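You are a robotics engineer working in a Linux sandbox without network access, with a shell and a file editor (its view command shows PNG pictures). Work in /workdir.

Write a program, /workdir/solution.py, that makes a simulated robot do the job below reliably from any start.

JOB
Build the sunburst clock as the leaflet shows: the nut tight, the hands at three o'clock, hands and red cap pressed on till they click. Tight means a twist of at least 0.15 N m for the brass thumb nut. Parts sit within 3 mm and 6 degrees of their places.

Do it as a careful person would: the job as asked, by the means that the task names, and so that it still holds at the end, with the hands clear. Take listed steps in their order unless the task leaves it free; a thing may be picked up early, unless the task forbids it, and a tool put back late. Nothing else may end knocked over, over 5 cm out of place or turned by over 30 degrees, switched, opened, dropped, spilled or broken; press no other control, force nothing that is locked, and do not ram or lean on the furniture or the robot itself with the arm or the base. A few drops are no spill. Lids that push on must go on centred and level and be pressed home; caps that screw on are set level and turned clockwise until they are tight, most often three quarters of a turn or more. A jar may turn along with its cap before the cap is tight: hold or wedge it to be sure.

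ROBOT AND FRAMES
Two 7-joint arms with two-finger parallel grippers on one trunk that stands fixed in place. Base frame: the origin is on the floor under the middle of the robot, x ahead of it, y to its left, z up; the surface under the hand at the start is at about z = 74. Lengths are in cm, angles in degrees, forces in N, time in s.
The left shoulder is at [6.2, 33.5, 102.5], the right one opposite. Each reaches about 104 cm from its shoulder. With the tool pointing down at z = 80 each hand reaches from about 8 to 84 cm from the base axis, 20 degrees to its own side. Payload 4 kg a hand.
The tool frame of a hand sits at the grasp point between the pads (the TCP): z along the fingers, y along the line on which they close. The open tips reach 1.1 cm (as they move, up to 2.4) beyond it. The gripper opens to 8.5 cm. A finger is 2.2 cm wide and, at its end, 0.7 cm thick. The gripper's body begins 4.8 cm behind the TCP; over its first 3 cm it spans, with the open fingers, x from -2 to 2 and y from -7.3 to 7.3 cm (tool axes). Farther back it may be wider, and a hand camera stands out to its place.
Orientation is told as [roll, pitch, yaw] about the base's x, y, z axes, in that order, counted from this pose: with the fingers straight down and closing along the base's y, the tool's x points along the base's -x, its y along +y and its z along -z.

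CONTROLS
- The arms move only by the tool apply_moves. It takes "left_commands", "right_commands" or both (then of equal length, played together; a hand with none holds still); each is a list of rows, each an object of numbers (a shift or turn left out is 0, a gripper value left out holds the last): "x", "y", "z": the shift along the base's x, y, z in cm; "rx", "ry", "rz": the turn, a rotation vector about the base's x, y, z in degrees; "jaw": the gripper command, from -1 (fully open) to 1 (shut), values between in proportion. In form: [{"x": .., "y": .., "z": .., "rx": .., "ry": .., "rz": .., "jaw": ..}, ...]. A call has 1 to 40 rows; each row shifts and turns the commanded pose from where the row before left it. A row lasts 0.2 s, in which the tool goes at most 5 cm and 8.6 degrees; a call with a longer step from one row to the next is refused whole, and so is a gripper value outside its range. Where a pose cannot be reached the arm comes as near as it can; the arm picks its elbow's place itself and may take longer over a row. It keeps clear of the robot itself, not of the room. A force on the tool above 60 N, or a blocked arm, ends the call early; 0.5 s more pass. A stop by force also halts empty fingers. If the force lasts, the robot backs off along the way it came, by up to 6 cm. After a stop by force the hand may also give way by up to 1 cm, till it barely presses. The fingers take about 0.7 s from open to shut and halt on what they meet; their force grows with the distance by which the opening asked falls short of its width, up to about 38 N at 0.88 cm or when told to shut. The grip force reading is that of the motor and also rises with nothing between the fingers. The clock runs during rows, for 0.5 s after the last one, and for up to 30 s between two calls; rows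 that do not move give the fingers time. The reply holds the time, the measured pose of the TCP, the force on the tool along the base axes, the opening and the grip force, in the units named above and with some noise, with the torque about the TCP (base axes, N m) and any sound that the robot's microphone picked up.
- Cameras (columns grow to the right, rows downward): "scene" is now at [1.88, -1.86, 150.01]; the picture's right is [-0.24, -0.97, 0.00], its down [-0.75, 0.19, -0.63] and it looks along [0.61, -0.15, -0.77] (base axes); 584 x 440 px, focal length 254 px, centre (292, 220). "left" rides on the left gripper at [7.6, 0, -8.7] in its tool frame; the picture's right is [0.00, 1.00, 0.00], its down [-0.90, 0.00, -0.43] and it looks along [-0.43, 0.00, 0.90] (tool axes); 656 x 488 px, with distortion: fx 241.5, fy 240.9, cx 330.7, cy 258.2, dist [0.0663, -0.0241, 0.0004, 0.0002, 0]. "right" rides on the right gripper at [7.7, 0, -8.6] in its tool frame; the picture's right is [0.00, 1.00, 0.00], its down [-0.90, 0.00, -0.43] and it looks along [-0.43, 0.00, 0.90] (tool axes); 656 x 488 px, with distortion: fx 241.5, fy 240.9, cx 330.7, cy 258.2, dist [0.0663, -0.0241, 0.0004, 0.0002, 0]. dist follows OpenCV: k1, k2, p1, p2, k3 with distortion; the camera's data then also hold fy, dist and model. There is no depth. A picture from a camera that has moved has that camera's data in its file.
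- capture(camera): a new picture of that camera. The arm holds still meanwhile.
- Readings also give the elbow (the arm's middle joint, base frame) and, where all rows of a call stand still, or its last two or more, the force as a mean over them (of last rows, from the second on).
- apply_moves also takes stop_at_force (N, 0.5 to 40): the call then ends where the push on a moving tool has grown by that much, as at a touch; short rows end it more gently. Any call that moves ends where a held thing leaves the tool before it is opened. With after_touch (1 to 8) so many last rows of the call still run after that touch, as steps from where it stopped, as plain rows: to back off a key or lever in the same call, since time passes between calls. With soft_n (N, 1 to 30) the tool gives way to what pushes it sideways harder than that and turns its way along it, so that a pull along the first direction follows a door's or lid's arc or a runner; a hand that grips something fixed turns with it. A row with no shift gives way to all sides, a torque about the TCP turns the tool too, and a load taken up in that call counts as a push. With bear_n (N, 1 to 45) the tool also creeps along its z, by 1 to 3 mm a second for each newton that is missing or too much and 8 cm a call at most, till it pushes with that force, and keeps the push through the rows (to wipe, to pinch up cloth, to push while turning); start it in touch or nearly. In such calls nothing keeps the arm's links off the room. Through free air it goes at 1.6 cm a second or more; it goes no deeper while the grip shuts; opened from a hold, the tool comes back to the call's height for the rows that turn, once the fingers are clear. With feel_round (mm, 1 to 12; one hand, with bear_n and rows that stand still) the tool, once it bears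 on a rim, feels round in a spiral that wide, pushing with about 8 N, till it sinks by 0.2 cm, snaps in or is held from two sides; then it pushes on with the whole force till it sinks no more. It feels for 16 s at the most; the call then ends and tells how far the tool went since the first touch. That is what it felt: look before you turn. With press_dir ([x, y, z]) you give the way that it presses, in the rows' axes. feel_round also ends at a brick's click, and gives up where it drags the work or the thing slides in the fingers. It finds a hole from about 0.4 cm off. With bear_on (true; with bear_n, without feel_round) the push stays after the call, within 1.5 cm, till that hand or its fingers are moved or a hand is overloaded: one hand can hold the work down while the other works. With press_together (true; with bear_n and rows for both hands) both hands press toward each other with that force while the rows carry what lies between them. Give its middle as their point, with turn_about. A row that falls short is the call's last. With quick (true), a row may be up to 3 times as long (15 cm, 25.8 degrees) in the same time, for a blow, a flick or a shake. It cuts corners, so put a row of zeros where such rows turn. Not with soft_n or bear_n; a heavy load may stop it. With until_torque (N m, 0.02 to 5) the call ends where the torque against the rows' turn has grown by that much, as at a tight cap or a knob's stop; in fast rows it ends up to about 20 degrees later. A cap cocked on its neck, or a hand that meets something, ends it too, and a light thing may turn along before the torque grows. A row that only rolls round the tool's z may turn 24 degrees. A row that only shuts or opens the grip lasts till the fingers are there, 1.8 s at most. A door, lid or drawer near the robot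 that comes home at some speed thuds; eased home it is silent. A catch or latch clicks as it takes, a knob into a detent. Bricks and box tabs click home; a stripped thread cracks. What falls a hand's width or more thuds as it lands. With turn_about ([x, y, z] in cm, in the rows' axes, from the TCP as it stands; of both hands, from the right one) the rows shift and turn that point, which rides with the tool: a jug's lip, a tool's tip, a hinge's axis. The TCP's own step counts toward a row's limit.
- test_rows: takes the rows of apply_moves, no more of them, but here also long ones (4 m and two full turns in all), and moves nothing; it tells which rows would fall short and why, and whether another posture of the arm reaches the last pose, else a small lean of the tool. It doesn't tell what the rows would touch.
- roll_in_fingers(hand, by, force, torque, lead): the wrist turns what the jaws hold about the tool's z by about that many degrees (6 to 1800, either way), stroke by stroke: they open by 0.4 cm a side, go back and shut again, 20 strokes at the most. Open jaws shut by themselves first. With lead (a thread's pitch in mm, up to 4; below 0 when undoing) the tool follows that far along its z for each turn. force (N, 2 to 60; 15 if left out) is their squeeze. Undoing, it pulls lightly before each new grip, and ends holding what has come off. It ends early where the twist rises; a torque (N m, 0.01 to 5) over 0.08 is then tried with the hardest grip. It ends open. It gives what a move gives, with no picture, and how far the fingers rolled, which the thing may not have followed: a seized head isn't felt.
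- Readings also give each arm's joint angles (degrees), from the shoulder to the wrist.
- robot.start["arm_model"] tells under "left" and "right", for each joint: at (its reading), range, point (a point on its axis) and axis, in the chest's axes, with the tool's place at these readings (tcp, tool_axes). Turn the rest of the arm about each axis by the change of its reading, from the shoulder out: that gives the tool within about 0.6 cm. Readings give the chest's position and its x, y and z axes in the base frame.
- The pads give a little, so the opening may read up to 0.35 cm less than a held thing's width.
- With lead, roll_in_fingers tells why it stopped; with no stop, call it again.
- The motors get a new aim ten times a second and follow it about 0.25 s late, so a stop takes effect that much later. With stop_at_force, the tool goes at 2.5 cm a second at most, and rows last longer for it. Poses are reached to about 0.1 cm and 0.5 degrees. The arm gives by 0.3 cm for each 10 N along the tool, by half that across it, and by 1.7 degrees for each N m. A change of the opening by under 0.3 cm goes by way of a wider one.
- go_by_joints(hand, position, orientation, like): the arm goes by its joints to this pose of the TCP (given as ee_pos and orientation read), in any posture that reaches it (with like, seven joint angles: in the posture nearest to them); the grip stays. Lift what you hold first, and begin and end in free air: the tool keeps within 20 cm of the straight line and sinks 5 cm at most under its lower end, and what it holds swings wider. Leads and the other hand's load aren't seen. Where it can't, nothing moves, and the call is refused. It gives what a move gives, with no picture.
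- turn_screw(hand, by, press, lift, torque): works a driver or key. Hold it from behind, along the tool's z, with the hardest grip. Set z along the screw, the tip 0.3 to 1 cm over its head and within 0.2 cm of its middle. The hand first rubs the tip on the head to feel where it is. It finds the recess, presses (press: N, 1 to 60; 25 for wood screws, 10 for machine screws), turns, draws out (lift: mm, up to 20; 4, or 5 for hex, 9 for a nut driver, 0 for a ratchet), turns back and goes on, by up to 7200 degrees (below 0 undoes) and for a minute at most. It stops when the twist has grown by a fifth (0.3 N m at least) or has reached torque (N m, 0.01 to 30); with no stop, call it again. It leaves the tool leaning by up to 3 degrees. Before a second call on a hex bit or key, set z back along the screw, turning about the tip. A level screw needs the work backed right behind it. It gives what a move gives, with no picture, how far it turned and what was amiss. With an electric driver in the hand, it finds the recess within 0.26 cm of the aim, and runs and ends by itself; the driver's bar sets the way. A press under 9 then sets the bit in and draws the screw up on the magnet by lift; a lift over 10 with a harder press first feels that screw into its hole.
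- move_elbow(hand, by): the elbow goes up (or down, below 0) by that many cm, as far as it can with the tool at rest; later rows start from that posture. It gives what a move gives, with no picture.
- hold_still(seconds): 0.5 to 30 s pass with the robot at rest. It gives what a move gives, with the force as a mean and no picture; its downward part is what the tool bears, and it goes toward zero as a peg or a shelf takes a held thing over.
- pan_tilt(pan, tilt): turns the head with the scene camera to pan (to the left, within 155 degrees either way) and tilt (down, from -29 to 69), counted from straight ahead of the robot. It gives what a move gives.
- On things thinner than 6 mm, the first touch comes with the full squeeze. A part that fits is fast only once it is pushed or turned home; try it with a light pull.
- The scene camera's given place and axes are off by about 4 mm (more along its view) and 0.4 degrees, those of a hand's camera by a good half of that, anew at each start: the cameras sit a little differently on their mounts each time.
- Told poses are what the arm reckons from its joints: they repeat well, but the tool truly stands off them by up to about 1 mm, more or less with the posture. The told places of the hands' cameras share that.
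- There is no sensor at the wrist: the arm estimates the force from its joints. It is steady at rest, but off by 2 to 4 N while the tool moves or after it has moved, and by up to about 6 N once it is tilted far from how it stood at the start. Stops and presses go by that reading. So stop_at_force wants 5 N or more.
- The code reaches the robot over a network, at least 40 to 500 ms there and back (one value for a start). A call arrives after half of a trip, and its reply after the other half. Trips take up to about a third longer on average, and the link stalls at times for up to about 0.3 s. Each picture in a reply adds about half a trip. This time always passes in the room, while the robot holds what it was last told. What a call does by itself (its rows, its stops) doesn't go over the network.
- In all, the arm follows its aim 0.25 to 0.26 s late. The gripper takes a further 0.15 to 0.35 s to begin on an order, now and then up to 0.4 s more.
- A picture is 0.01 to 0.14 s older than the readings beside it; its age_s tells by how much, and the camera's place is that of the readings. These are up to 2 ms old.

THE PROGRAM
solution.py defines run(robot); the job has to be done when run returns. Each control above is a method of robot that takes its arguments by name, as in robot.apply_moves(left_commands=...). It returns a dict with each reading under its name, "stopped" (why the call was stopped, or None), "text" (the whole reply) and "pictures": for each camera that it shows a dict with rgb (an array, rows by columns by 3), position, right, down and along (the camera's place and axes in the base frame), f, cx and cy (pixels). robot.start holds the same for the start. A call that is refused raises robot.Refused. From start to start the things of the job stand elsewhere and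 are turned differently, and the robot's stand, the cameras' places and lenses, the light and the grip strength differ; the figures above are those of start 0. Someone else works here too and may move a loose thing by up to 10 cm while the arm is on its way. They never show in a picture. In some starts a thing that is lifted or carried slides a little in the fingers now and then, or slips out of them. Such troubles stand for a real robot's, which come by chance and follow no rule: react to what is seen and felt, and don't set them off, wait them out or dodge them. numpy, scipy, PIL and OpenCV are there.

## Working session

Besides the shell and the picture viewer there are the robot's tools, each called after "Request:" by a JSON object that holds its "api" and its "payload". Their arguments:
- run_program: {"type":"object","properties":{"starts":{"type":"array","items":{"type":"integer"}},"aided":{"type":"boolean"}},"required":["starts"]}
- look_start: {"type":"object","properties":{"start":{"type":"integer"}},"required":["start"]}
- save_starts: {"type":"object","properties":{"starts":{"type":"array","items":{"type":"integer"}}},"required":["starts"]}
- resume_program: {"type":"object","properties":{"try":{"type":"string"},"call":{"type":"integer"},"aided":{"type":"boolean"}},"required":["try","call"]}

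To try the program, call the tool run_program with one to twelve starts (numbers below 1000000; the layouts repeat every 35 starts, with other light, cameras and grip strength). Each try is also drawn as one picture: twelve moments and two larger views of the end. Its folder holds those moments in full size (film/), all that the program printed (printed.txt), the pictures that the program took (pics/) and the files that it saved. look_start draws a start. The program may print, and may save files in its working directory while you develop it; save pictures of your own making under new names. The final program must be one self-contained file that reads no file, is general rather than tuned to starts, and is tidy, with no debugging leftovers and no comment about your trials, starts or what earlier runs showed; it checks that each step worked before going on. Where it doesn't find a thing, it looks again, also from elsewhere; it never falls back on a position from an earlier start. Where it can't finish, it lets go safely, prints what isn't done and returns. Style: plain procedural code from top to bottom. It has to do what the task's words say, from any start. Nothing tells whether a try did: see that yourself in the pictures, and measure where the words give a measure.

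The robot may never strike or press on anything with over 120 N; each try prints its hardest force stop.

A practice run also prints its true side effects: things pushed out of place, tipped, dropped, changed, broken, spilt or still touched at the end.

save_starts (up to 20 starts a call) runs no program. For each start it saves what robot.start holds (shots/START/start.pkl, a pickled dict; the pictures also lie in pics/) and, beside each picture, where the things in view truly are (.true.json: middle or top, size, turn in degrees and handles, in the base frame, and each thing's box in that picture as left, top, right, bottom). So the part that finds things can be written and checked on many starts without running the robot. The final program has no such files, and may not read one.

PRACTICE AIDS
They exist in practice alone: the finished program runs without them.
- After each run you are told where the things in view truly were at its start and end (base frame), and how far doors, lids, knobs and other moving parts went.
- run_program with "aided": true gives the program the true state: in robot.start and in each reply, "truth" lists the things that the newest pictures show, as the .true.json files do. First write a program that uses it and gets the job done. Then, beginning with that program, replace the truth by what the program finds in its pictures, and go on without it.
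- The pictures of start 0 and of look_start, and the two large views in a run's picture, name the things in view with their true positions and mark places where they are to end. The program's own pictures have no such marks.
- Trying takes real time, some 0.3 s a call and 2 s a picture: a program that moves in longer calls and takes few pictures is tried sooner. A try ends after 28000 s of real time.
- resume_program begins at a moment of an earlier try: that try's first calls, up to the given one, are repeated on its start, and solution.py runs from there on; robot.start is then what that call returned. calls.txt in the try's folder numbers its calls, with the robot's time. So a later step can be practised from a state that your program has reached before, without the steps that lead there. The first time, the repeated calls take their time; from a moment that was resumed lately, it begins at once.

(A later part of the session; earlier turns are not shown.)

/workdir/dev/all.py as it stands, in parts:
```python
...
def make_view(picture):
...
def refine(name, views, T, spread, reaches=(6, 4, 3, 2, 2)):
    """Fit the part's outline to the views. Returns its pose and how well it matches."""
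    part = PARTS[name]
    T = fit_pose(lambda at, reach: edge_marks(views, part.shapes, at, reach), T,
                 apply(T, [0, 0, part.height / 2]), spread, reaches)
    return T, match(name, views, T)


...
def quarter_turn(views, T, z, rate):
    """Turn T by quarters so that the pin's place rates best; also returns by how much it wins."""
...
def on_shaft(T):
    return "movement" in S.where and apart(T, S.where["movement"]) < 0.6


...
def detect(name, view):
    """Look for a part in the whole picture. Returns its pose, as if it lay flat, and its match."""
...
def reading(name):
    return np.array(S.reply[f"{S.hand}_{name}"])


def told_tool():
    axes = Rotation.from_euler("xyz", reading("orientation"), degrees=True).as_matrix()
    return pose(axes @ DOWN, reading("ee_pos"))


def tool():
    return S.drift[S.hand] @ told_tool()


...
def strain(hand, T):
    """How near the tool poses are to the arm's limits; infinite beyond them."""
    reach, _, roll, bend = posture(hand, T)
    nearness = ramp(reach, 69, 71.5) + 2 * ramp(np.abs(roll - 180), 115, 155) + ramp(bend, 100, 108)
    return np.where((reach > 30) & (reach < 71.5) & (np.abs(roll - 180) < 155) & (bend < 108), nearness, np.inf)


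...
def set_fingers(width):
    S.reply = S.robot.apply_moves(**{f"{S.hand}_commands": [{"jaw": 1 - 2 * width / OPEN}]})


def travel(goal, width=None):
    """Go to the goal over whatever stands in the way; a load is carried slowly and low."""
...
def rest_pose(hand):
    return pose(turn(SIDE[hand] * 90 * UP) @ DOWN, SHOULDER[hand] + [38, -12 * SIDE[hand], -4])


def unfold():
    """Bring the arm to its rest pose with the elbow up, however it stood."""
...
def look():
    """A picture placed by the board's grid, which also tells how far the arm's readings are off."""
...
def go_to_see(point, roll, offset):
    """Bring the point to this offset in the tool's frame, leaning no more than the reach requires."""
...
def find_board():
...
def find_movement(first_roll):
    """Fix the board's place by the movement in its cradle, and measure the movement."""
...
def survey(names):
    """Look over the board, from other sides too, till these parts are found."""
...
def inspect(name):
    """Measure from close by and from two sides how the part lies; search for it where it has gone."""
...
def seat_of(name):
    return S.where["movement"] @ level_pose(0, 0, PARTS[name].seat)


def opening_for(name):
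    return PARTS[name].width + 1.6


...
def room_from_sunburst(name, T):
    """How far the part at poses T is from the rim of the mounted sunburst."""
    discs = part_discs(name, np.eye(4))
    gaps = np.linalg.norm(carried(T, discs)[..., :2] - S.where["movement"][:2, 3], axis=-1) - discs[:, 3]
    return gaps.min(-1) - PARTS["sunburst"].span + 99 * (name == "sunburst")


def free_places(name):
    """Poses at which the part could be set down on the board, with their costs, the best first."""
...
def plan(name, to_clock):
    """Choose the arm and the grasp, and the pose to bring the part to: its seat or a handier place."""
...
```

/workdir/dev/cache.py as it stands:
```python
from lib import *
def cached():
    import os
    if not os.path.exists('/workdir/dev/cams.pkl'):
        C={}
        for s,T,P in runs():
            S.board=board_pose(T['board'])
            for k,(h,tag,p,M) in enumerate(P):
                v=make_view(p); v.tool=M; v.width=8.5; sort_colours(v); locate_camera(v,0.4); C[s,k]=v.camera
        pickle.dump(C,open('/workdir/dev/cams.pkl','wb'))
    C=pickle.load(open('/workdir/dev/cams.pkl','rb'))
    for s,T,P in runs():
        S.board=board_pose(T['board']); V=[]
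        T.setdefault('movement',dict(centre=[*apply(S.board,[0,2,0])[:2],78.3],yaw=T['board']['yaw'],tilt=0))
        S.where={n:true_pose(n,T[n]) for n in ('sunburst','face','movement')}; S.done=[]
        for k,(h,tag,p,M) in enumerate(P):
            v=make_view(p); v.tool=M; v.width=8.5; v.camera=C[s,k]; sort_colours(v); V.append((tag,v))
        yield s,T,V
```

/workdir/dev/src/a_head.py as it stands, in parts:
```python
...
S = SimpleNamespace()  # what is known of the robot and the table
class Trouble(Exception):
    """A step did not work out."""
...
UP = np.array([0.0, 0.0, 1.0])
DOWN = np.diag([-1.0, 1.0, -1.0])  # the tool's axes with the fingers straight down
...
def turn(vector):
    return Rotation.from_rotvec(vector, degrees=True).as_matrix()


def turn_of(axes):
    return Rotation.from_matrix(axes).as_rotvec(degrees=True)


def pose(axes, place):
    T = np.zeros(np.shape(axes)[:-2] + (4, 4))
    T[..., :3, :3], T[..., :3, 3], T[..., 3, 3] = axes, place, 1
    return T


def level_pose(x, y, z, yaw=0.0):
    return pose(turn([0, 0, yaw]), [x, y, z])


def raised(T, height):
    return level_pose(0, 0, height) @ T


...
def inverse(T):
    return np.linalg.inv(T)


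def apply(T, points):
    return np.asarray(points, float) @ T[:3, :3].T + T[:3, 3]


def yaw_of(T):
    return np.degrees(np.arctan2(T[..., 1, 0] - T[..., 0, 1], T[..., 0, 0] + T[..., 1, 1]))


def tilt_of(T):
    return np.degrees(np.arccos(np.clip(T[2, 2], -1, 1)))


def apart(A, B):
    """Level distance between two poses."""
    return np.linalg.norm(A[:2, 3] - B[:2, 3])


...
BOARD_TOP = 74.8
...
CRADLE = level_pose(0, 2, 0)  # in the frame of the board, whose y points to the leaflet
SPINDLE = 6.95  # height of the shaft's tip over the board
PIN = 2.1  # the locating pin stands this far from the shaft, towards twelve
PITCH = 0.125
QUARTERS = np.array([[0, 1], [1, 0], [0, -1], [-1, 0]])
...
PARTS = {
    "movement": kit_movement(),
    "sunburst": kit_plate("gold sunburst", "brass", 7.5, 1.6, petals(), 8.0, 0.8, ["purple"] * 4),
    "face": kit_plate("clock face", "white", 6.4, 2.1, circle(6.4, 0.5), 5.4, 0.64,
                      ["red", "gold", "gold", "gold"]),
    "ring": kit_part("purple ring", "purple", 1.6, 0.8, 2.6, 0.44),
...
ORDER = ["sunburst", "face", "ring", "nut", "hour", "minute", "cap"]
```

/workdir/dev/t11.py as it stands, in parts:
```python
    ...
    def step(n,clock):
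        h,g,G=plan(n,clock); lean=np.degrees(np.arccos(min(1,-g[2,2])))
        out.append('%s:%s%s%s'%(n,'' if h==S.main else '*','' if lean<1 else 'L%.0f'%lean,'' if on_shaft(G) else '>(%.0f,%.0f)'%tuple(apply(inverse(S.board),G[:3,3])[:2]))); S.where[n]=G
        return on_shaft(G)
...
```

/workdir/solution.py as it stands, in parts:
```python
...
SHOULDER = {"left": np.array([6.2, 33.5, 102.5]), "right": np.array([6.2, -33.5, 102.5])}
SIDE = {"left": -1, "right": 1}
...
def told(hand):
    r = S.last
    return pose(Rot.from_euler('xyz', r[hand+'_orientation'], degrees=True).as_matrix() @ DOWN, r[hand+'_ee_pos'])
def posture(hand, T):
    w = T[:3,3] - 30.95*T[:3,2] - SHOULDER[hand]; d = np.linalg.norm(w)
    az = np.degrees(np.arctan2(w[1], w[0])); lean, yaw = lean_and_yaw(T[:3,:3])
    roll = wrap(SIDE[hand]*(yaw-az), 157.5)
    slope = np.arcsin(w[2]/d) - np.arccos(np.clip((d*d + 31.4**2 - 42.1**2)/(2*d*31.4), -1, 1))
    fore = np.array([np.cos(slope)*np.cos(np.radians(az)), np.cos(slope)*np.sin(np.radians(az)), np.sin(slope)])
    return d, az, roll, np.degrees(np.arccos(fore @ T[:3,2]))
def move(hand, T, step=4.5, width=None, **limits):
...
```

```bash
cd /workdir/dev; cat > src/f_job.py <<'E'


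# ---------------------------------------------------------------- handling the parts

def holding(name):
    return abs(reading("grip_width") - PARTS[name].width) < 0.35 and reading("gripper_force") > 5


def load_pose():
    return tool() @ S.hold


def take_hold(name, grasp):
    """Shut the fingers on the part, after a last look from just above it."""
    part = PARTS[name]
    travel(raised(S.where[name] @ grasp, 3), opening_for(name))
    T, score = refine(name, [look()], S.where[name], LYING)
    if score < 0.35 or apart(T, S.where[name]) > 0.6:
        raise Trouble(f"the {part.title} is no longer where it was")
    S.where[name] = T
    if move(T @ grasp, 0.5, stop_at_force=10):
        raise Trouble(f"the fingers met something on their way to the {part.title}")
    set_fingers(0)
    if not holding(name):
        raise Trouble(f"the fingers missed the {part.title}")
    S.load, S.hold = name, inverse(tool()) @ T
    S.hold[1, 3] -= min(apply(S.hold, part.handles), key=np.linalg.norm)[1]


def check_load():
    """See how the load sits in the fingers."""
    part, view = PARTS[S.load], look()
    spread = (0.5, 0.5, 0.5, 5, 5, 5) if part.plate else (0.3, 0.3, 0.03, 0.01, 0.01, 10)
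    T, score = refine(S.load, [view], view.tool @ S.hold, spread)
    if not holding(S.load) or score < 0.25:
        raise Trouble(f"the {part.title} is not in the fingers as it should be")
    S.hold = inverse(view.tool) @ T


def line_up(target):
    """Correct the tool's pose till the load is seen at the target."""
    for _ in range(3):
        check_load()
        miss = inverse(target) @ load_pose()
        if np.linalg.norm(miss[:2, 3]) < 0.06 and np.linalg.norm(turn_of(miss[:3, :3])) < 1:
            return
        move(target @ inverse(S.hold), 0.5, 2)


def lower(target, force):
    """Lower the load to the target, or till it bears with this force. Tells how far above it is."""
    move(target @ inverse(S.hold), 0.25, 2, stop_at_force=force)
    return load_pose()[2, 3] - target[2, 3]


def let_go():
    """Open the fingers a little and draw the hand up."""
    if S.load:
        S.where[S.load] = load_pose()
    set_fingers(min((PARTS[S.load].width if S.load else reading("grip_width")) + 1.3, OPEN))
    S.load = None
    move(raised(tool(), 3))


def set_down(place):
    travel(raised(place, 1) @ inverse(S.hold))
    check_load()
    lower(place, 6)
    let_go()


def thread_on(name, seat):
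    """Bring the load over the shaft and down along it."""
    part = PARTS[name]
    if not on_shaft(load_pose()):
        above = raised(seat, SPINDLE + 0.5 - part.seat)
        travel(above @ inverse(S.hold))
        line_up(above)
    if part.plate:
        above_pin = raised(seat, 3.3 - part.seat)
        lower(above_pin, 8)
        line_up(above_pin)
        gap = lower(seat, 6)
    else:
        gap = lower(raised(seat, -1.5), 8) - 1.5 - (THREAD if name == "nut" else 0)
    if gap > 0.4:
        raise Trouble(f"the {part.title} does not go down the shaft")


def press_home():
    """Press the load on till it clicks."""
    heard = str(S.reply.get("heard"))
    move(raised(tool(), -1.5), 0.1, stop_at_force=10)
    heard += str(S.reply.get("heard"))
    move(raised(tool(), 0.5), 0.25)
    if "snap" not in heard and "click" not in heard:
        raise Trouble(f"the {PARTS[S.load].title} did not click")


def tighten():
    """Run the nut down its thread, then make sure of the twist with the hardest grip."""
    for _ in range(6):
        S.reply = S.robot.roll_in_fingers(hand=S.hand, by=720, force=15, torque=0.2, lead=10 * PITCH)
        tight = "twist" in str(S.reply["stopped"])
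        look()
        now = tool()
        move(pose(turn(yaw_of(now[:3, :3] @ DOWN) * UP) @ DOWN, [*seat_of("nut")[:2, 3], now[2, 3]]))
        if tight:
            break
    else:
        raise Trouble("the thumb nut does not get tight")
    set_fingers(0)
    if not move(tool() @ level_pose(0, 0, 0, 24), swing=1.5, until_torque=0.25):
        raise Trouble("the thumb nut still turns")


def is_seated(name):
    """Look whether the part sits in its place on the clock."""
    part, seat, fits = PARTS[name], seat_of(name), []
    for roll in (225, 135):
        go_to_see(seat[:3, 3], roll, [0.9 + 0.2 * part.span, 0, 8.4 + 0.4 * part.span])
        fits.append(look())
    T, score = refine(name, fits, seat, (0.2, 0.2, 0.5) + ((3, 3, 5) if part.plate else (0.01, 0.01, 10)))
    S.where[name] = T
    miss = inverse(seat) @ T
    return score > 0.35 and np.linalg.norm(miss[:3, 3]) < 0.25 and np.linalg.norm(turn_of(miss[:3, :3])) < 5


def recover():
    """After a trouble, put down what is still held and draw the open hand up."""
    if S.load and holding(S.load):
        S.where[S.load] = load_pose()
        if not on_shaft(load_pose()) or load_pose()[2, 3] > BOARD_TOP + SPINDLE - 0.5:
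            places = [T for _, T in free_places(S.load) if np.isfinite(strain(S.hand, T @ inverse(S.hold)))]
            travel(raised(places[0], 1) @ inverse(S.hold))
            lower(places[0], 6)
    let_go()


def bring(name, to_clock):
    """One go at moving the part: to its seat if it can be, else to a handier place."""
    inspect(name)
    if not to_clock and room_from_sunburst(name, S.where[name]) > 1.3:
        return True
    hand, grasp, goal = plan(name, to_clock)
    use(hand)
    take_hold(name, grasp)
    check_load()
    if not on_shaft(goal):
        set_down(goal)
        return False
    thread_on(name, goal)
    if name == "nut":
        tighten()
    if name in ("hour", "minute", "cap"):
        press_home()
    let_go()
    return is_seated(name)


def persist(step, *arguments):
    """Repeat a step till it has worked, or give it up."""
    reason = "it does not come out right"
    for _ in range(10):
        try:
            if step(*arguments):
                return
        except Trouble as trouble:
            reason = trouble
            recover()
    raise Trouble(reason)


def run(robot):
    vars(S).update(robot=robot, reply=robot.start, where={}, done=[], load=None, lens={}, mount={}, bias={}, drift={})
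    for S.hand in SIDE:
        S.lens[S.hand] = inverse(told_tool()) @ make_view(robot.start["pictures"][S.hand]).camera
        S.bias[S.hand] = S.drift[S.hand] = np.eye(4)
    try:
        for S.hand in SIDE:
            unfold()
        find_board()
        S.hand = S.main = min(SIDE, key=lambda hand: np.linalg.norm(S.board[:3, 3] - SHOULDER[hand]))
        find_movement(60)
        survey(ORDER)
        for name in ORDER:
            if name not in S.where or room_from_sunburst(name, S.where[name]) < 2:
                persist(bring, name, False)
        for name in ORDER:
            persist(bring, name, True)
            S.done.append(name)
    except Trouble as trouble:
        print(f"Not done: {', '.join(PARTS[name].title for name in ORDER if name not in S.done)}; {trouble}.")
    travel(rest_pose(S.hand))
E
sed -i 's/^PITCH = 0.125/PITCH = 0.125  # of the thread\nTHREAD = 0.75  # the nut meets the thread this far above its seat/' src/a_head.py
cat > src/z_log.py <<'E'


# ---- development logging
import pickle, time, traceback
_KEY={'gold sunburst':'sunburst','marble clock face':'face','purple spacer ring':'ring','brass thumb nut':'nut','short hour hand':'hour','long minute hand':'minute','red shaft cap':'cap','clock movement':'movement'}
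_D=SimpleNamespace(truth={},calls=0,views=[],depth=0,lines=[])
def _p(*a):
    line=' '.join(str(x) for x in a); _D.lines.append('%3d %5.0f '%(_D.calls,S.reply.get('t',0))+'  '*_D.depth+line)
def _true(name):
    t=_D.truth.get(name)
    if not t: return None
    return t
def _cmp(name,T):
    t=_true(name); c=apply(T,{'hour':(1.4,0,.4),'minute':(0,2.25,.4),'sunburst':(0,0,.85),'face':(0,0,.85),'movement':(0,0,3.5)}.get(name,(0,0,PARTS[name].height/2)))
    s='%s yaw %.1f tilt %.1f'%(c.round(2),yaw_of(T),tilt_of(T))
    if t: s+=' | true %s %s %s err %s'%(t['centre'],t['yaw'],t['tilt'],(c-t['centre']).round(2))
    return s
class _Proxy:
    def __init__(self,r): self._r=r; self.start=r.start; self.Refused=r.Refused
    def __getattr__(self,k):
        f=getattr(self._r,k)
        def g(**a):
            _D.calls+=1
            try: r=f(**a)
            except self._r.Refused as e: _p('REFUSED',k,e); raise
            if k=='capture':
                _D.truth={_KEY.get(t['name']):t for t in r.get('truth') or []}
            elif r.get('stopped') or r.get('heard') or k=='roll_in_fingers':
                _p('~',k,r.get('stopped'),r.get('heard'),r.get('fingers rolled',''),r[S.hand+'_ee_pos'],'F',r[S.hand+'_force'],'M',r[S.hand+'_moment'],'w',r[S.hand+'_grip_width'])
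            return r
        return g
def _wrap(name,after=None,quiet=False):
    f=globals()[name]
    def g(*a,**k):
        if not quiet: _p(name,*[x for x in a if isinstance(x,(str,bool,int))]); _D.depth+=1
        try: r=f(*a,**k)
        except Trouble as e:
            if not getattr(e,'shown',0): _p('TROUBLE',e); e.shown=1
            raise
        finally:
            if not quiet: _D.depth-=1
        if after:
            t=after(r,*a)
            if t: _p(' ',name,'->',t)
        return r
    globals()[name]=g
def _keep(v,*a):
    d=(v.tool@inverse(S.bias[S.hand]@v.told@inverse(S.lens[S.hand])))
    _D.views.append(dict(call=_D.calls,hand=S.hand,camera=v.camera,tool=v.tool,width=v.width,truth=_D.truth,load=S.load,hold=getattr(S,'hold',None),where=dict(S.where),done=list(S.done),board=S.board))
    _D.drift=(apply(d,v.tool[:3,3])-v.tool[:3,3]).round(2)
def _rq(r,name,*a): _D.q=r[1]
_wrap('look',_keep,True); _wrap('refine',_rq,True)
_wrap('unfold',lambda r:str(reading('joint angles')),True)
_wrap('find_board',lambda r:'%s %.0f'%(S.board[:3,3],yaw_of(S.board)),True)
_wrap('calibrate',lambda r,v:'%s bias %s %.2f mount %s %s'%(S.hand,(apply(S.bias[S.hand],S.board[:3,3])-S.board[:3,3]).round(2),yaw_of(S.bias[S.hand]),S.mount[S.hand][:3,3].round(2),turn_of(S.mount[S.hand][:3,:3]).round(2)),True)
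_wrap('find_movement',lambda r,*a:_cmp('movement',S.where['movement'])+' q %.2f board yaw %.1f'%(_D.q,yaw_of(S.board)),True)
_wrap('survey',lambda r,n:str({k:apply(inverse(S.board),S.where[k][:3,3])[:2].round().tolist() if k in S.where else None for k in n}),True)
_wrap('measure',lambda r,n,*a:_cmp(n,r[0])+' q %.2f'%r[1],True)
_wrap('plan',lambda r,n,c:'%s lean %.0f roll %.0f %s'%(r[0],np.degrees(np.arccos(min(1,-r[1][2,2]))),posture(r[0],S.where[n]@r[1])[2],'seat' if on_shaft(r[2]) else apply(inverse(S.board),r[2][:3,3])[:2].round()),True)
_wrap('take_hold',lambda r,n,g:'w %s q %.2f drift %s'%(reading('grip_width'),_D.q,_D.drift),True)
def _held(r):
    h=min(apply(S.hold,PARTS[S.load].handles),key=np.linalg.norm)
    return _cmp(S.load,load_pose())+' q %.2f h %s d %s'%(_D.q,h.round(2),_D.drift)
_wrap('check_load',_held,True)
_wrap('lower',lambda r,*a:'gap %.2f z %.2f'%(r,load_pose()[2,3]),True)
_wrap('is_seated',lambda r,n:str(r)+' '+_cmp(n,S.where[n])+' q %.2f'%_D.q,True)
for _n in ('bring','recover','tighten','press_home','set_down'): _wrap(_n)
_run=run
def run(robot):
    t0=time.process_time()
    try: _run(_Proxy(robot))
    except Exception: _D.lines.append(traceback.format_exc()); print(traceback.format_exc()[-600:])
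    finally:
        open('log.txt','w').write('\n'.join(_D.lines)+'\n'); pickle.dump(_D.views,open('views.pkl','wb'))
        print('done',S.done,'t %.0f cpu %.0f calls %d'%(S.reply.get('t',0),time.process_time()-t0,_D.calls)); print('\n'.join([l for l in _D.lines if 'TROUBLE' in l or 'REFUSED' in l or '-> False' in l][:8]))
E
cat > mk.sh <<'E'
#!/bin/bash
cd /workdir/dev
if [ "$1" = final ]; then cat src/[a-y]_*.py > ../solution.py; else cat src/[a-z]_*.py > ../solution.py; fi
python3 -m py_compile ../solution.py && wc -l ../solution.py; rm -rf ../__pycache__
E
chmod +x mk.sh; ./mk.sh
cat > t12.py <<'E'
from cache import *
for s,T,V in cached():
    vs=[v for tag,v in V if tag=='cal']; G=S.where.pop('movement'); W=S.where; S.where={}
    d=[detect('movement',v) for v in vs]; E,q=refine('movement',vs,S.board@CRADLE,LYING); Q,lead=quarter_turn(vs,E,2.4,pin_shine)
    print(s,[(round(apart(x[0],G),2),round(x[1],2)) if x[0] is not None else None for x in d],(inverse(G)@Q)[:2,3].round(2),round(yaw_of(inverse(G)@Q),1),round(q,2),round(lead,2))
E
python3 t12.py | sed 's/np.float64//g'
```

```text
1229 ../solution.py
1 [((0.09), (0.62)), ((0.04), (0.69)), ((0.05), (0.73))] [0.   0.01] -0.0 0.62 0.55
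2 [((0.06), (0.78)), ((0.03), (0.77)), ((0.09), (0.73))] [-0. -0.] -0.0 0.67 0.67
26 [((0.1), (0.68)), ((0.04), (0.73)), ((0.05), (0.75))] [-0.01  0.  ] -0.0 0.66 0.66
4 [((0.05), (0.72)), ((0.05), (0.7)), ((0.07), (0.65))] [-0.01  0.  ] 0.0 0.65 0.72
35 [((0.06), (0.64)), ((0.01), (0.62)), ((0.1), (0.61))] [ 0. -0.] -0.0 0.55 0.54
40 [((0.08), (0.75)), ((0.04), (0.77)), ((0.05), (0.79))] [-0.01  0.  ] 0.0 0.69 0.68
41 [((0.06), (0.76)), ((0.05), (0.76)), ((0.05), (0.74))] [0.04 0.02] -0.0 0.74 0.65
53 [((0.04), (0.76)), ((0.04), (0.72)), ((0.09), (0.66))] [-0.01  0.01] 0.0 0.64 0.66
56 [((0.04), (0.72)), ((0.04), (0.71)), ((0.09), (0.64))] [-0.01  0.  ] 0.0 0.64 0.69
59 [((0.04), (0.72)), ((0.04), (0.71)), ((0.08), (0.62))] [-0.  0.] 0.0 0.64 0.64
60 [((0.09), (0.63)), ((0.04), (0.71)), ((0.05), (0.71))] [-0.    0.01] 0.0 0.62 0.63
65 [((0.11), (0.65)), ((0.04), (0.64)), ((0.06), (0.66))] [-0.01  0.  ] 0.0 0.6 0.63
```

Request:
{"api": "run_program", "payload": {"starts": [14,0], "aided": true}}

```text
start 14: the program ran to its end; ended at 1272 s after 366 calls; force stops 0; side effects: none; picture: runs/013_start14/film.png
truly, at the start (base frame, cm): gold sunburst middle [63.2, 62.5, 75.7], turned -156.0 degrees; marble clock face middle [67.3, 21.3, 75.7], turned 46.0 degrees; purple spacer ring middle [49.9, -0.1, 75.2], turned -150.0 degrees; brass thumb nut middle [62.6, 6.5, 75.2], turned -41.0 degrees; short hour hand middle [46.6, 30.2, 75.2], turned 104.0 degrees; long minute hand middle [47.6, 17.4, 75.2], turned -29.0 degrees; red shaft cap middle [50.8, 9.0, 75.4], turned -95.0 degrees; clock movement middle [62.5, 40.0, 78.3], turned -90.0 degrees; blue project board middle [60.5, 40.0, 75.0], turned -90.0 degrees
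truly, at the end (base frame, cm): gold sunburst middle [62.5, 40.4, 78.4], turned 179.0 degrees; marble clock face middle [62.4, 40.5, 78.9], turned 179.0 degrees; purple spacer ring middle [62.3, 40.6, 78.9], turned 114.0 degrees; brass thumb nut middle [62.2, 40.7, 79.8], turned -176.0 degrees; short hour hand middle [46.6, 30.2, 75.2], turned 104.0 degrees; long minute hand middle [47.6, 17.4, 75.2], turned -29.0 degrees; clock movement middle [62.2, 40.7, 79.4], turned -178.0 degrees; blue project board middle [60.5, 40.0, 75.0], turned -90.0 degrees
Not done: thumb nut, hour hand, minute hand, red cap; the thumb nut is not to be found.
done ['sunburst', 'face', 'ring'] t 1271 cpu 28 calls 366
162   461     is_seated -> False [62.47 40.07 78.68] yaw -102.8 tilt 0.0 | true [62.5, 40.0, 78.7] -73.0 0 err [-0.03  0.07 -0.02] q 0.44
188   514     is_seated -> False [62.5  40.06 78.7 ] yaw -103.2 tilt 0.0 | true [62.5, 40.0, 78.7] -74.0 0 err [ 0.    0.06 -0.  ] q 0.41
219   849     TROUBLE the thumb nut does not get tight
227   861   TROUBLE the thumb nut cannot be grasped where it lies
255   922     is_seated -> False [62.49 40.06 78.64] yaw -103.9 tilt 0.0 | true [62.5, 40.0, 78.7] -89.0 0 err [-0.01  0.06 -0.06] q 0.44
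281   974     is_seated -> False [62.49 40.04 78.7 ] yaw -102.5 tilt 0.0 | true [62.5, 40.0, 78.7] -88.0 0 err [-0.01  0.04  0.  ] q 0.42
312  1169     TROUBLE the thumb nut does not get tight
324  1188   TROUBLE the fingers met something on their way to the thumb nut

start 0: the program ran to its end; ended at 659 s after 297 calls; force stops 0; side effects: none; picture: runs/013_start0/film.png
truly, at the start (base frame, cm): gold sunburst middle [95.5, 4.6, 75.7], turned -52.0 degrees; marble clock face middle [62.1, -37.1, 75.7], turned 148.0 degrees; purple spacer ring middle [45.7, -18.7, 75.2], turned -41.0 degrees; brass thumb nut middle [44.1, -36.9, 75.2], turned 71.0 degrees; short hour hand middle [54.6, -16.7, 75.2], turned -58.0 degrees; long minute hand middle [47.5, -27.1, 75.2], turned -135.0 degrees; red shaft cap middle [39.1, -23.3, 75.4], turned -47.0 degrees; clock leaflet middle [87.8, -41.2, 87.3], turned -138.0 degrees; clock movement middle [72.5, -15.9, 78.3], turned -135.0 degrees; blue project board middle [71.1, -14.5, 75.0], turned -135.0 degrees
truly, at the end (base frame, cm): gold sunburst middle [72.5, -15.9, 77.3], turned -137.0 degrees; marble clock face middle [72.4, -15.9, 77.8], turned -137.0 degrees
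done ['sunburst', 'face', 'ring', 'nut', 'hour', 'minute', 'cap'] t 659 cpu 19 calls 297
162   450     is_seated -> False [ 72.39 -15.93  78.71] yaw -142.0 tilt 0.0 | true [72.5, -15.9, 78.7] 65.0 0 err [-0.11 -0.03  0.01] q 0.55
232   562   TROUBLE the minute hand does not go down the shaft
```

```bash
cd /workdir; cut -c1-230 runs/013_start0/log.txt
```

```text
  1    12   unfold -> [-16.   16.3   2.9  98.9  -0.9  65.  -70.6]
  2    16   unfold -> [-16.4  16.3   2.6  99.   -0.9  64.8 -70.7]
  4    17   find_board -> [ 72.  -15.   74.8] -135
 13    33   calibrate -> right bias [-0.05  0.03  0.02] 0.11 mount [ 0.    0.44 -0.23] [-0.21  0.1   0.06]
 13    33   find_movement -> [ 72.41 -15.87  78.3 ] yaw -135.0 tilt 0.0 | true [72.5, -15.9, 78.3] -135.0 0 err [-0.09  0.03 -0.  ] q 0.69 board yaw -135.0
 22    50   survey -> {'sunburst': [-31.0, 4.0], 'face': [22.0, 10.0], 'ring': [21.0, -15.0], 'nut': [35.0, -3.0], 'hour': [13.0, -12.0], 'minute': [25.0, -10.0], 'cap': [29.0, -16.0]}
 22    50 bring sunburst True
 32    73     calibrate -> left bias [-0.08  0.13  0.01] 0.31 mount [ 0.   -0.19 -0.39] [-0.14 -0.15  0.29]
 38    84     measure -> [95.4   4.7  75.65] yaw -51.7 tilt 0.0 | true [95.5, 4.6, 75.7] -52.0 0 err [-0.1   0.1  -0.05] q 0.63
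 38    84     plan -> right lean 40 roll 201 seat
 44   100     take_hold -> w 1.61 q 0.61 drift [ 0.03 -0.04  0.02]
 45   100     check_load -> [95.56  4.74 75.45] yaw -51.7 tilt 0.9 | true [95.4, 4.7, 75.7] -52.0 0 err [ 0.16  0.04 -0.25] q 0.61 h [-0.98  0.09  3.14] d [ 0.02 -0.04  0.01]
 47   107     check_load -> [ 72.44 -15.78  83.03] yaw -134.7 tilt 0.2 | true [72.4, -15.6, 83.3] -135.0 1 err [ 0.04 -0.18 -0.27] q 0.55 h [-0.98  0.08  3.13] d [ 0.02  0.02 -0.  ]
 49   108     check_load -> [ 72.34 -15.86  83.07] yaw -135.2 tilt 0.2 | true [72.4, -15.7, 83.3] -135.0 1 err [-0.06 -0.16 -0.23] q 0.55 h [-0.98  0.08  3.13] d [ 0.01  0.02 -0.02]
 51   110     check_load -> [ 72.51 -15.95  83.14] yaw -134.8 tilt 0.3 | true [72.5, -15.8, 83.4] -135.0 1 err [ 0.01 -0.15 -0.26] q 0.55 h [-0.98  0.08  3.13] d [ 0.03  0.02 -0.02]
 53   114     lower -> gap 0.07 z 78.17
 54   114     check_load -> [ 72.48 -15.92  79.25] yaw -134.7 tilt 2.6 | true [72.5, -15.8, 79.5] -135.0 2 err [-0.02 -0.12 -0.25] q 0.53 h [-1.02  0.09  3.24] d [ 0.02  0.03 -0.02]
 56   116     check_load -> [ 72.4  -15.8   79.16] yaw -135.1 tilt 1.7 | true [72.4, -15.7, 79.5] -135.0 1 err [ 0.   -0.1  -0.34] q 0.53 h [-0.99  0.1   3.26] d [ 0.04  0.05 -0.05]
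 58   117     check_load -> [ 72.4  -15.89  78.93] yaw -135.1 tilt 0.1 | true [72.4, -15.8, 79.3] -135.0 1 err [-0.   -0.09 -0.37] q 0.53 h [-1.    0.09  3.27] d [ 0.03  0.04 -0.03]
 59   119     lower -> gap 0.02 z 76.42
 67   132     is_seated -> True [ 72.37 -15.76  77.08] yaw -135.0 tilt 0.3 | true [72.5, -15.8, 77.3] -135.0 0 err [-0.13  0.04 -0.22] q 0.62
 67   132 bring face True
 73   140     measure -> [ 62.11 -37.08  75.65] yaw 148.3 tilt 0.0 | true [62.1, -37.1, 75.7] 148.0 0 err [ 0.01  0.02 -0.05] q 0.79
 73   140     plan -> right lean 0 roll 149 seat
 78   148     take_hold -> w 1.27 q 0.75 drift [-0.    0.01  0.02]
 79   148     check_load -> [ 62.12 -37.17  75.66] yaw 148.2 tilt 0.2 | true [62.2, -37.1, 75.7] 148.0 0 err [-0.08 -0.07 -0.04] q 0.70 h [0.05 0.1  2.56] d [ 0.01  0.03 -0.03]
 81   152     check_load -> [ 72.4  -15.88  83.13] yaw -134.9 tilt 0.3 | true [72.4, -15.9, 83.1] -135.0 0 err [-0.    0.02  0.03] q 0.65 h [0.06 0.1  2.55] d [-0.02  0.02 -0.01]
 82   157     lower -> gap -0.08 z 78.02
 83   157     check_load -> [ 72.4  -15.9   78.88] yaw -134.9 tilt 0.2 | true [72.4, -15.9, 78.8] -135.0 0 err [ 0.   -0.    0.08] q 0.62 h [0.05 0.11 2.55] d [-0.    0.02 -0.  ]
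 84   158     lower -> gap 0.04 z 76.94
 92   168     is_seated -> True [ 72.33 -15.81  77.84] yaw -135.1 tilt 0.1 | true [72.4, -15.9, 77.8] -135.0 0 err [-0.07  0.09  0.04] q 0.78
 92   168 bring ring True
 98   178     measure -> [ 45.61 -18.62  75.2 ] yaw -131.2 tilt 0.0 | true [45.7, -18.7, 75.2] -41.0 0 err [-0.09  0.08  0.  ] q 0.84
 98   178     plan -> right lean 0 roll 88 seat
103   186     take_hold -> w 3.19 q 0.86 drift [ 0.04  0.06 -0.02]
104   186     check_load -> [ 45.54 -18.72  75.18] yaw -129.4 tilt 0.0 | true [45.6, -18.7, 75.2] -41.0 0 err [-0.06 -0.02 -0.02] q 0.76 h [0.03 0.09 2.57] d [ 0.05  0.06 -0.02]
106   191     check_load -> [ 72.5  -15.9   82.62] yaw -137.5 tilt 0.2 | true [72.6, -15.9, 82.7] -47.0 0 err [-0.1  -0.   -0.08] q 0.78 h [0.03 0.1  2.59] d [0.03 0.   0.  ]
108   192     check_load -> [ 72.38 -15.9   82.6 ] yaw -138.8 tilt 0.2 | true [72.5, -15.9, 82.7] -44.0 1 err [-0.12 -0.   -0.1 ] q 0.77 h [0.02 0.1  2.6 ] d [ 0.03  0.02 -0.  ]
110   194     check_load -> [ 72.44 -15.8   82.65] yaw -134.2 tilt 0.2 | true [72.5, -15.8, 82.7] -41.0 1 err [-0.06 -0.   -0.05] q 0.77 h [0.01 0.1  2.61] d [ 0.04 -0.01 -0.  ]
112   194   ~ apply_moves stopped in row 25 (right hand): the force on the tool changed by as much as was asked; the commanded pose now lies on the row's line, as far along as the tool got None  [72.55, -15.93, 79.97] F [-0.5, -0.
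112   200     lower -> gap 1.47 z 77.37
120   213     is_seated -> True [ 72.49 -15.84  77.84] yaw -133.7 tilt 0.0 | true [72.5, -15.9, 77.8] -42.0 0 err [-0.01  0.06  0.04] q 0.80
120   213 bring nut True
126   222     measure -> [ 44.08 -36.86  75.25] yaw -175.4 tilt 0.0 | true [44.1, -36.9, 75.2] 71.0 0 err [-0.02  0.04  0.05] q 0.65
126   222     plan -> right lean 0 roll 190 seat
131   230     take_hold -> w 2.35 q 0.71 drift [-0.01  0.07 -0.  ]
132   230     check_load -> [ 44.17 -36.92  75.25] yaw -177.6 tilt 0.0 | true [44.1, -36.9, 75.3] 71.0 0 err [ 0.07 -0.02 -0.05] q 0.66 h [0.05 0.09 2.53] d [0.03 0.08 0.01]
134   236     check_load -> [ 72.29 -15.93  82.68] yaw 178.0 tilt 0.2 | true [72.3, -15.9, 82.7] 69.0 0 err [-0.01 -0.03 -0.02] q 0.72 h [0.04 0.1  2.54] d [-0.01  0.    0.01]
136   238     check_load -> [ 72.45 -15.96  82.67] yaw 177.0 tilt 0.3 | true [72.4, -15.9, 82.7] 71.0 0 err [ 0.05 -0.06 -0.03] q 0.70 h [0.03 0.1  2.56] d [0.04 0.   0.  ]
138   239     check_load -> [ 72.42 -15.83  82.63] yaw 175.4 tilt 0.4 | true [72.4, -15.7, 82.7] 74.0 0 err [ 0.02 -0.13 -0.07] q 0.73 h [0.02 0.1  2.57] d [ 0.02  0.01 -0.01]
140   240   ~ apply_moves stopped in row 18 (right hand): the force on the tool changed by as much as was asked; the commanded pose now lies on the row's line, as far along as the tool got None  [72.45, -15.89, 81.48] F [1.1, -2.1
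140   244     lower -> gap 2.22 z 78.92
140   244   tighten
141   244     ~ roll_in_fingers None None 720.0 [72.46, -15.96, 81.32] F [0.2, -0.6, 0.3] M [0.1, 0.12, 0.15] w 3.53
144   304     ~ roll_in_fingers None None 720.0 [72.43, -15.93, 81.13] F [0.3, 0.1, -0.4] M [0.17, 0.04, 0.02] w 3.53
147   363     ~ roll_in_fingers None None 720.0 [72.45, -15.97, 81.1] F [-1.4, -0.6, -0.6] M [0.21, -0.09, 0.1] w 3.53
150   424     ~ roll_in_fingers the twist at the wrist rose to the torque asked for None 12.0 [72.44, -15.95, 81.12] F [-0.2, -0.7, 0.3] M [0.13, 0.1, 0.03] w 3.53
154   438     ~ apply_moves stopped in row 4 (right hand): the torque grew by the amount asked; the commanded pose is now the measured one None  [72.43, -15.96, 81.13] F [-0.4, -0.1, -1.0] M [0.04, 0.24, 0.13] w 2.33
162   450     is_seated -> False [ 72.39 -15.93  78.71] yaw -142.0 tilt 0.0 | true [72.5, -15.9, 78.7] 65.0 0 err [-0.11 -0.03  0.01] q 0.55
162   450 bring nut True
168   459     measure -> [ 72.38 -15.94  78.65] yaw -118.4 tilt 0.0 | true [72.5, -15.9, 78.7] 65.0 0 err [-0.12 -0.04 -0.05] q 0.58
168   459     plan -> right lean 0 roll 227 seat
173   467     take_hold -> w 2.35 q 0.62 drift [0.04 0.03 0.1 ]
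174   467     check_load -> [ 72.46 -15.93  78.56] yaw -106.0 tilt 0.1 | true [72.4, -15.9, 78.7] 65.0 0 err [ 0.06 -0.03 -0.14] q 0.73 h [0.27 0.1  2.54] d [-0.01  0.01 -0.01]
175   467   ~ apply_moves stopped in row 5 (right hand): the force on the tool changed by as much as was asked; the commanded pose now lies on the row's line, as far along as the tool got None  [72.36, -16.15, 80.59] F [0.6, -1.3,
175   469     lower -> gap 1.36 z 78.06
175   469   tighten
176   469     ~ roll_in_fingers the twist at the wrist rose to the torque asked for None 2.0 [72.35, -16.16, 80.61] F [-0.4, -1.3, -1.5] M [0.34, 0.1, -0.06] w 3.55
180   483     ~ apply_moves stopped in row 3 (right hand): the torque grew by the amount asked; the commanded pose is now the measured one None  [72.49, -15.88, 80.64] F [0.8, 0.0, -2.1] M [0.06, 0.01, 0.03] w 2.4
188   494     is_seated -> True [ 72.39 -15.91  78.66] yaw -139.6 tilt 0.0 | true [72.5, -15.9, 78.7] 56.0 0 err [-0.11 -0.01 -0.04] q 0.54
188   494 bring hour True
194   503     measure -> [ 54.5  -16.61  75.2 ] yaw -58.0 tilt 0.0 | true [54.6, -16.7, 75.2] -58.0 0 err [-0.1   0.09 -0.  ] q 0.80
194   503     plan -> right lean 0 roll 281 seat
199   514     take_hold -> w 1.61 q 0.86 drift [ 0.01  0.02 -0.02]
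200   514     check_load -> [ 54.55 -16.55  75.2 ] yaw -57.7 tilt 0.0 | true [54.6, -16.7, 75.2] -58.0 0 err [-0.05  0.15 -0.  ] q 0.69 h [0.04 0.08 2.57] d [-0.02  0.03 -0.03]
202   518     check_load -> [ 71.52 -16.91  82.76] yaw -134.9 tilt 0.5 | true [71.4, -16.9, 82.7] -134.0 1 err [ 0.12 -0.01  0.06] q 0.61 h [0.04 0.11 2.57] d [0.01 0.01 0.01]
204   520     check_load -> [ 71.33 -16.82  82.59] yaw -135.5 tilt 0.3 | true [71.3, -16.8, 82.6] -135.0 0 err [ 0.03 -0.02 -0.01] q 0.56 h [0.03 0.1  2.58] d [-0.01  0.02  0.01]
206   520     check_load -> [ 71.42 -16.88  82.57] yaw -134.7 tilt 0.2 | true [71.4, -16.9, 82.6] -134.0 0 err [ 0.02  0.02 -0.03] q 0.61 h [0.03 0.11 2.58] d [-0.    0.03 -0.  ]
207   520   ~ apply_moves stopped in row 16 (right hand): the force on the tool changed by as much as was asked; the commanded pose now lies on the row's line, as far along as the tool got snap  [72.43, -15.9, 81.93] F [-0.6, 0.7,
207   524     lower -> gap 1.51 z 79.36
207   524   press_home
208   524     ~ apply_moves stopped in row 10 (right hand): the force on the tool changed by as much as was asked; the commanded pose now lies on the row's line, as far along as the tool got None  [72.42, -15.9, 81.93] F [-0.6, -0
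217   538     is_seated -> True [ 71.43 -16.9   79.8 ] yaw -134.5 tilt 0.0 | true [71.5, -17.0, 79.8] -134.0 0 err [-0.07  0.1   0.  ] q 0.67
217   538 bring minute True
223   547     measure -> [ 47.49 -27.    75.2 ] yaw -135.0 tilt 0.0 | true [47.5, -27.1, 75.2] -135.0 0 err [-0.01  0.1   0.  ] q 0.78
223   547     plan -> right lean 0 roll 123 seat
228   554     take_hold -> w 1.61 q 0.82 drift [ 0.03  0.07 -0.03]
229   554     check_load -> [ 47.49 -27.13  75.21] yaw -135.2 tilt 0.0 | true [47.5, -27.1, 75.2] -135.0 0 err [-0.01 -0.03  0.01] q 0.74 h [0.07 0.09 2.65] d [ 0.04  0.05 -0.01]
231   559     check_load -> [ 73.99 -17.46  82.68] yaw -134.6 tilt 0.0 | true [74.0, -17.4, 82.7] -135.0 0 err [-0.01 -0.06 -0.02] q 0.58 h [0.04 0.1  2.66] d [0.04 0.01 0.02]
232   559   ~ apply_moves stopped in row 6 (right hand): the force on the tool changed by as much as was asked; the commanded pose now lies on the row's line, as far along as the tool got None  [72.43, -15.76, 84.37] F [-0.1, -0.8
232   562     lower -> gap 2.99 z 81.74
232   562   TROUBLE the minute hand does not go down the shaft
232   562 recover
234   567     lower -> gap -0.04 z 74.76
236   570 bring minute True
242   579     measure -> [ 62.73 -28.66  75.2 ] yaw -135.0 tilt 0.0 | true [62.8, -28.7, 75.2] -135.0 0 err [-0.07  0.04  0.  ] q 0.79
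242   579     plan -> right lean 0 roll 128 seat
247   586     take_hold -> w 1.61 q 0.80 drift [ 0.03  0.05 -0.02]
248   586     check_load -> [ 62.73 -28.82  75.2 ] yaw -134.8 tilt 0.1 | true [62.8, -28.7, 75.2] -135.0 0 err [-0.07 -0.12  0.  ] q 0.68 h [0.09 0.1  2.62] d [ 0.05  0.04 -0.02]
250   590     check_load -> [ 74.01 -17.39  82.62] yaw -134.8 tilt 0.1 | true [74.0, -17.4, 82.7] -135.0 0 err [ 0.01  0.01 -0.08] q 0.58 h [0.08 0.1  2.63] d [0.04 0.03 0.  ]
252   591     check_load -> [ 73.92 -17.61  82.61] yaw -135.5 tilt 0.1 | true [74.0, -17.5, 82.6] -135.0 0 err [-0.08 -0.11  0.01] q 0.55 h [0.07 0.1  2.64] d [ 0.03 -0.01 -0.02]
254   592     check_load -> [ 74.09 -17.41  82.66] yaw -134.9 tilt 0.0 | true [74.2, -17.3, 82.7] -135.0 0 err [-0.11 -0.11 -0.04] q 0.59 h [0.06 0.1  2.65] d [ 0.03  0.02 -0.01]
256   593   ~ apply_moves stopped in row 12 (right hand): the force on the tool changed by as much as was asked; the commanded pose now lies on the row's line, as far along as the tool got snap  [72.44, -15.85, 82.9] F [0.7, -0.5,
256   596     lower -> gap 1.50 z 80.25
256   596   press_home
257   596     ~ apply_moves stopped in row 8 (right hand): the force on the tool changed by as much as was asked; the commanded pose now lies on the row's line, as far along as the tool got None  [72.43, -15.86, 82.9] F [-1.1, -0.
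266   612     is_seated -> True [ 74.01 -17.47  80.79] yaw -134.7 tilt 0.0 | true [74.0, -17.5, 80.7] -135.0 0 err [0.01 0.03 0.09] q 0.55
266   612 bring cap True
272   621     measure -> [ 39.05 -23.2   75.4 ] yaw -118.3 tilt 0.0 | true [39.1, -23.3, 75.4] -47.0 0 err [-0.05  0.1  -0.  ] q 0.74
272   621     plan -> right lean 0 roll 224 seat
277   629     take_hold -> w 1.49 q 0.93 drift [-0.01  0.07 -0.02]
278   629     check_load -> [ 39.17 -23.19  75.41] yaw -112.3 tilt 0.0 | true [39.1, -23.3, 75.4] -46.0 0 err [0.07 0.11 0.01] q 0.89 h [0.01 0.13 2.63] d [ 0.    0.03 -0.  ]
280   635     check_load -> [ 72.43 -15.88  82.92] yaw -124.9 tilt 0.1 | true [72.3, -16.0, 82.9] -54.0 0 err [0.13 0.12 0.02] q 0.87 h [0.02 0.13 2.64] d [ 0.01  0.02 -0.  ]
282   637     check_load -> [ 72.42 -15.92  82.8 ] yaw -124.1 tilt 0.2 | true [72.3, -16.0, 82.8] -49.0 0 err [ 0.12  0.08 -0.  ] q 0.81 h [0.03 0.13 2.65] d [ 0.   -0.    0.01]
284   638     check_load -> [ 72.36 -15.82  82.89] yaw -119.7 tilt 0.1 | true [72.3, -15.9, 82.9] -45.0 0 err [ 0.06  0.08 -0.01] q 0.83 h [0.02 0.13 2.65] d [-0.02  0.03  0.02]
286   639   ~ apply_moves stopped in row 9 (right hand): the force on the tool changed by as much as was asked; the commanded pose now lies on the row's line, as far along as the tool got None  [72.4, -15.89, 83.87] F [0.2, -0.4, 
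286   641     lower -> gap 1.62 z 81.25
286   641   press_home
287   641     ~ apply_moves stopped in row 12 (right hand): the force on the tool changed by as much as was asked; the commanded pose now lies on the row's line, as far along as the tool got snap  [72.41, -15.9, 83.79] F [0.6, 1.7
296   655     is_seated -> True [ 72.41 -15.91  81.64] yaw -135.6 tilt 0.0 | true [72.5, -16.0, 81.7] -46.0 0 err [-0.09  0.09 -0.06] q 0.90
```

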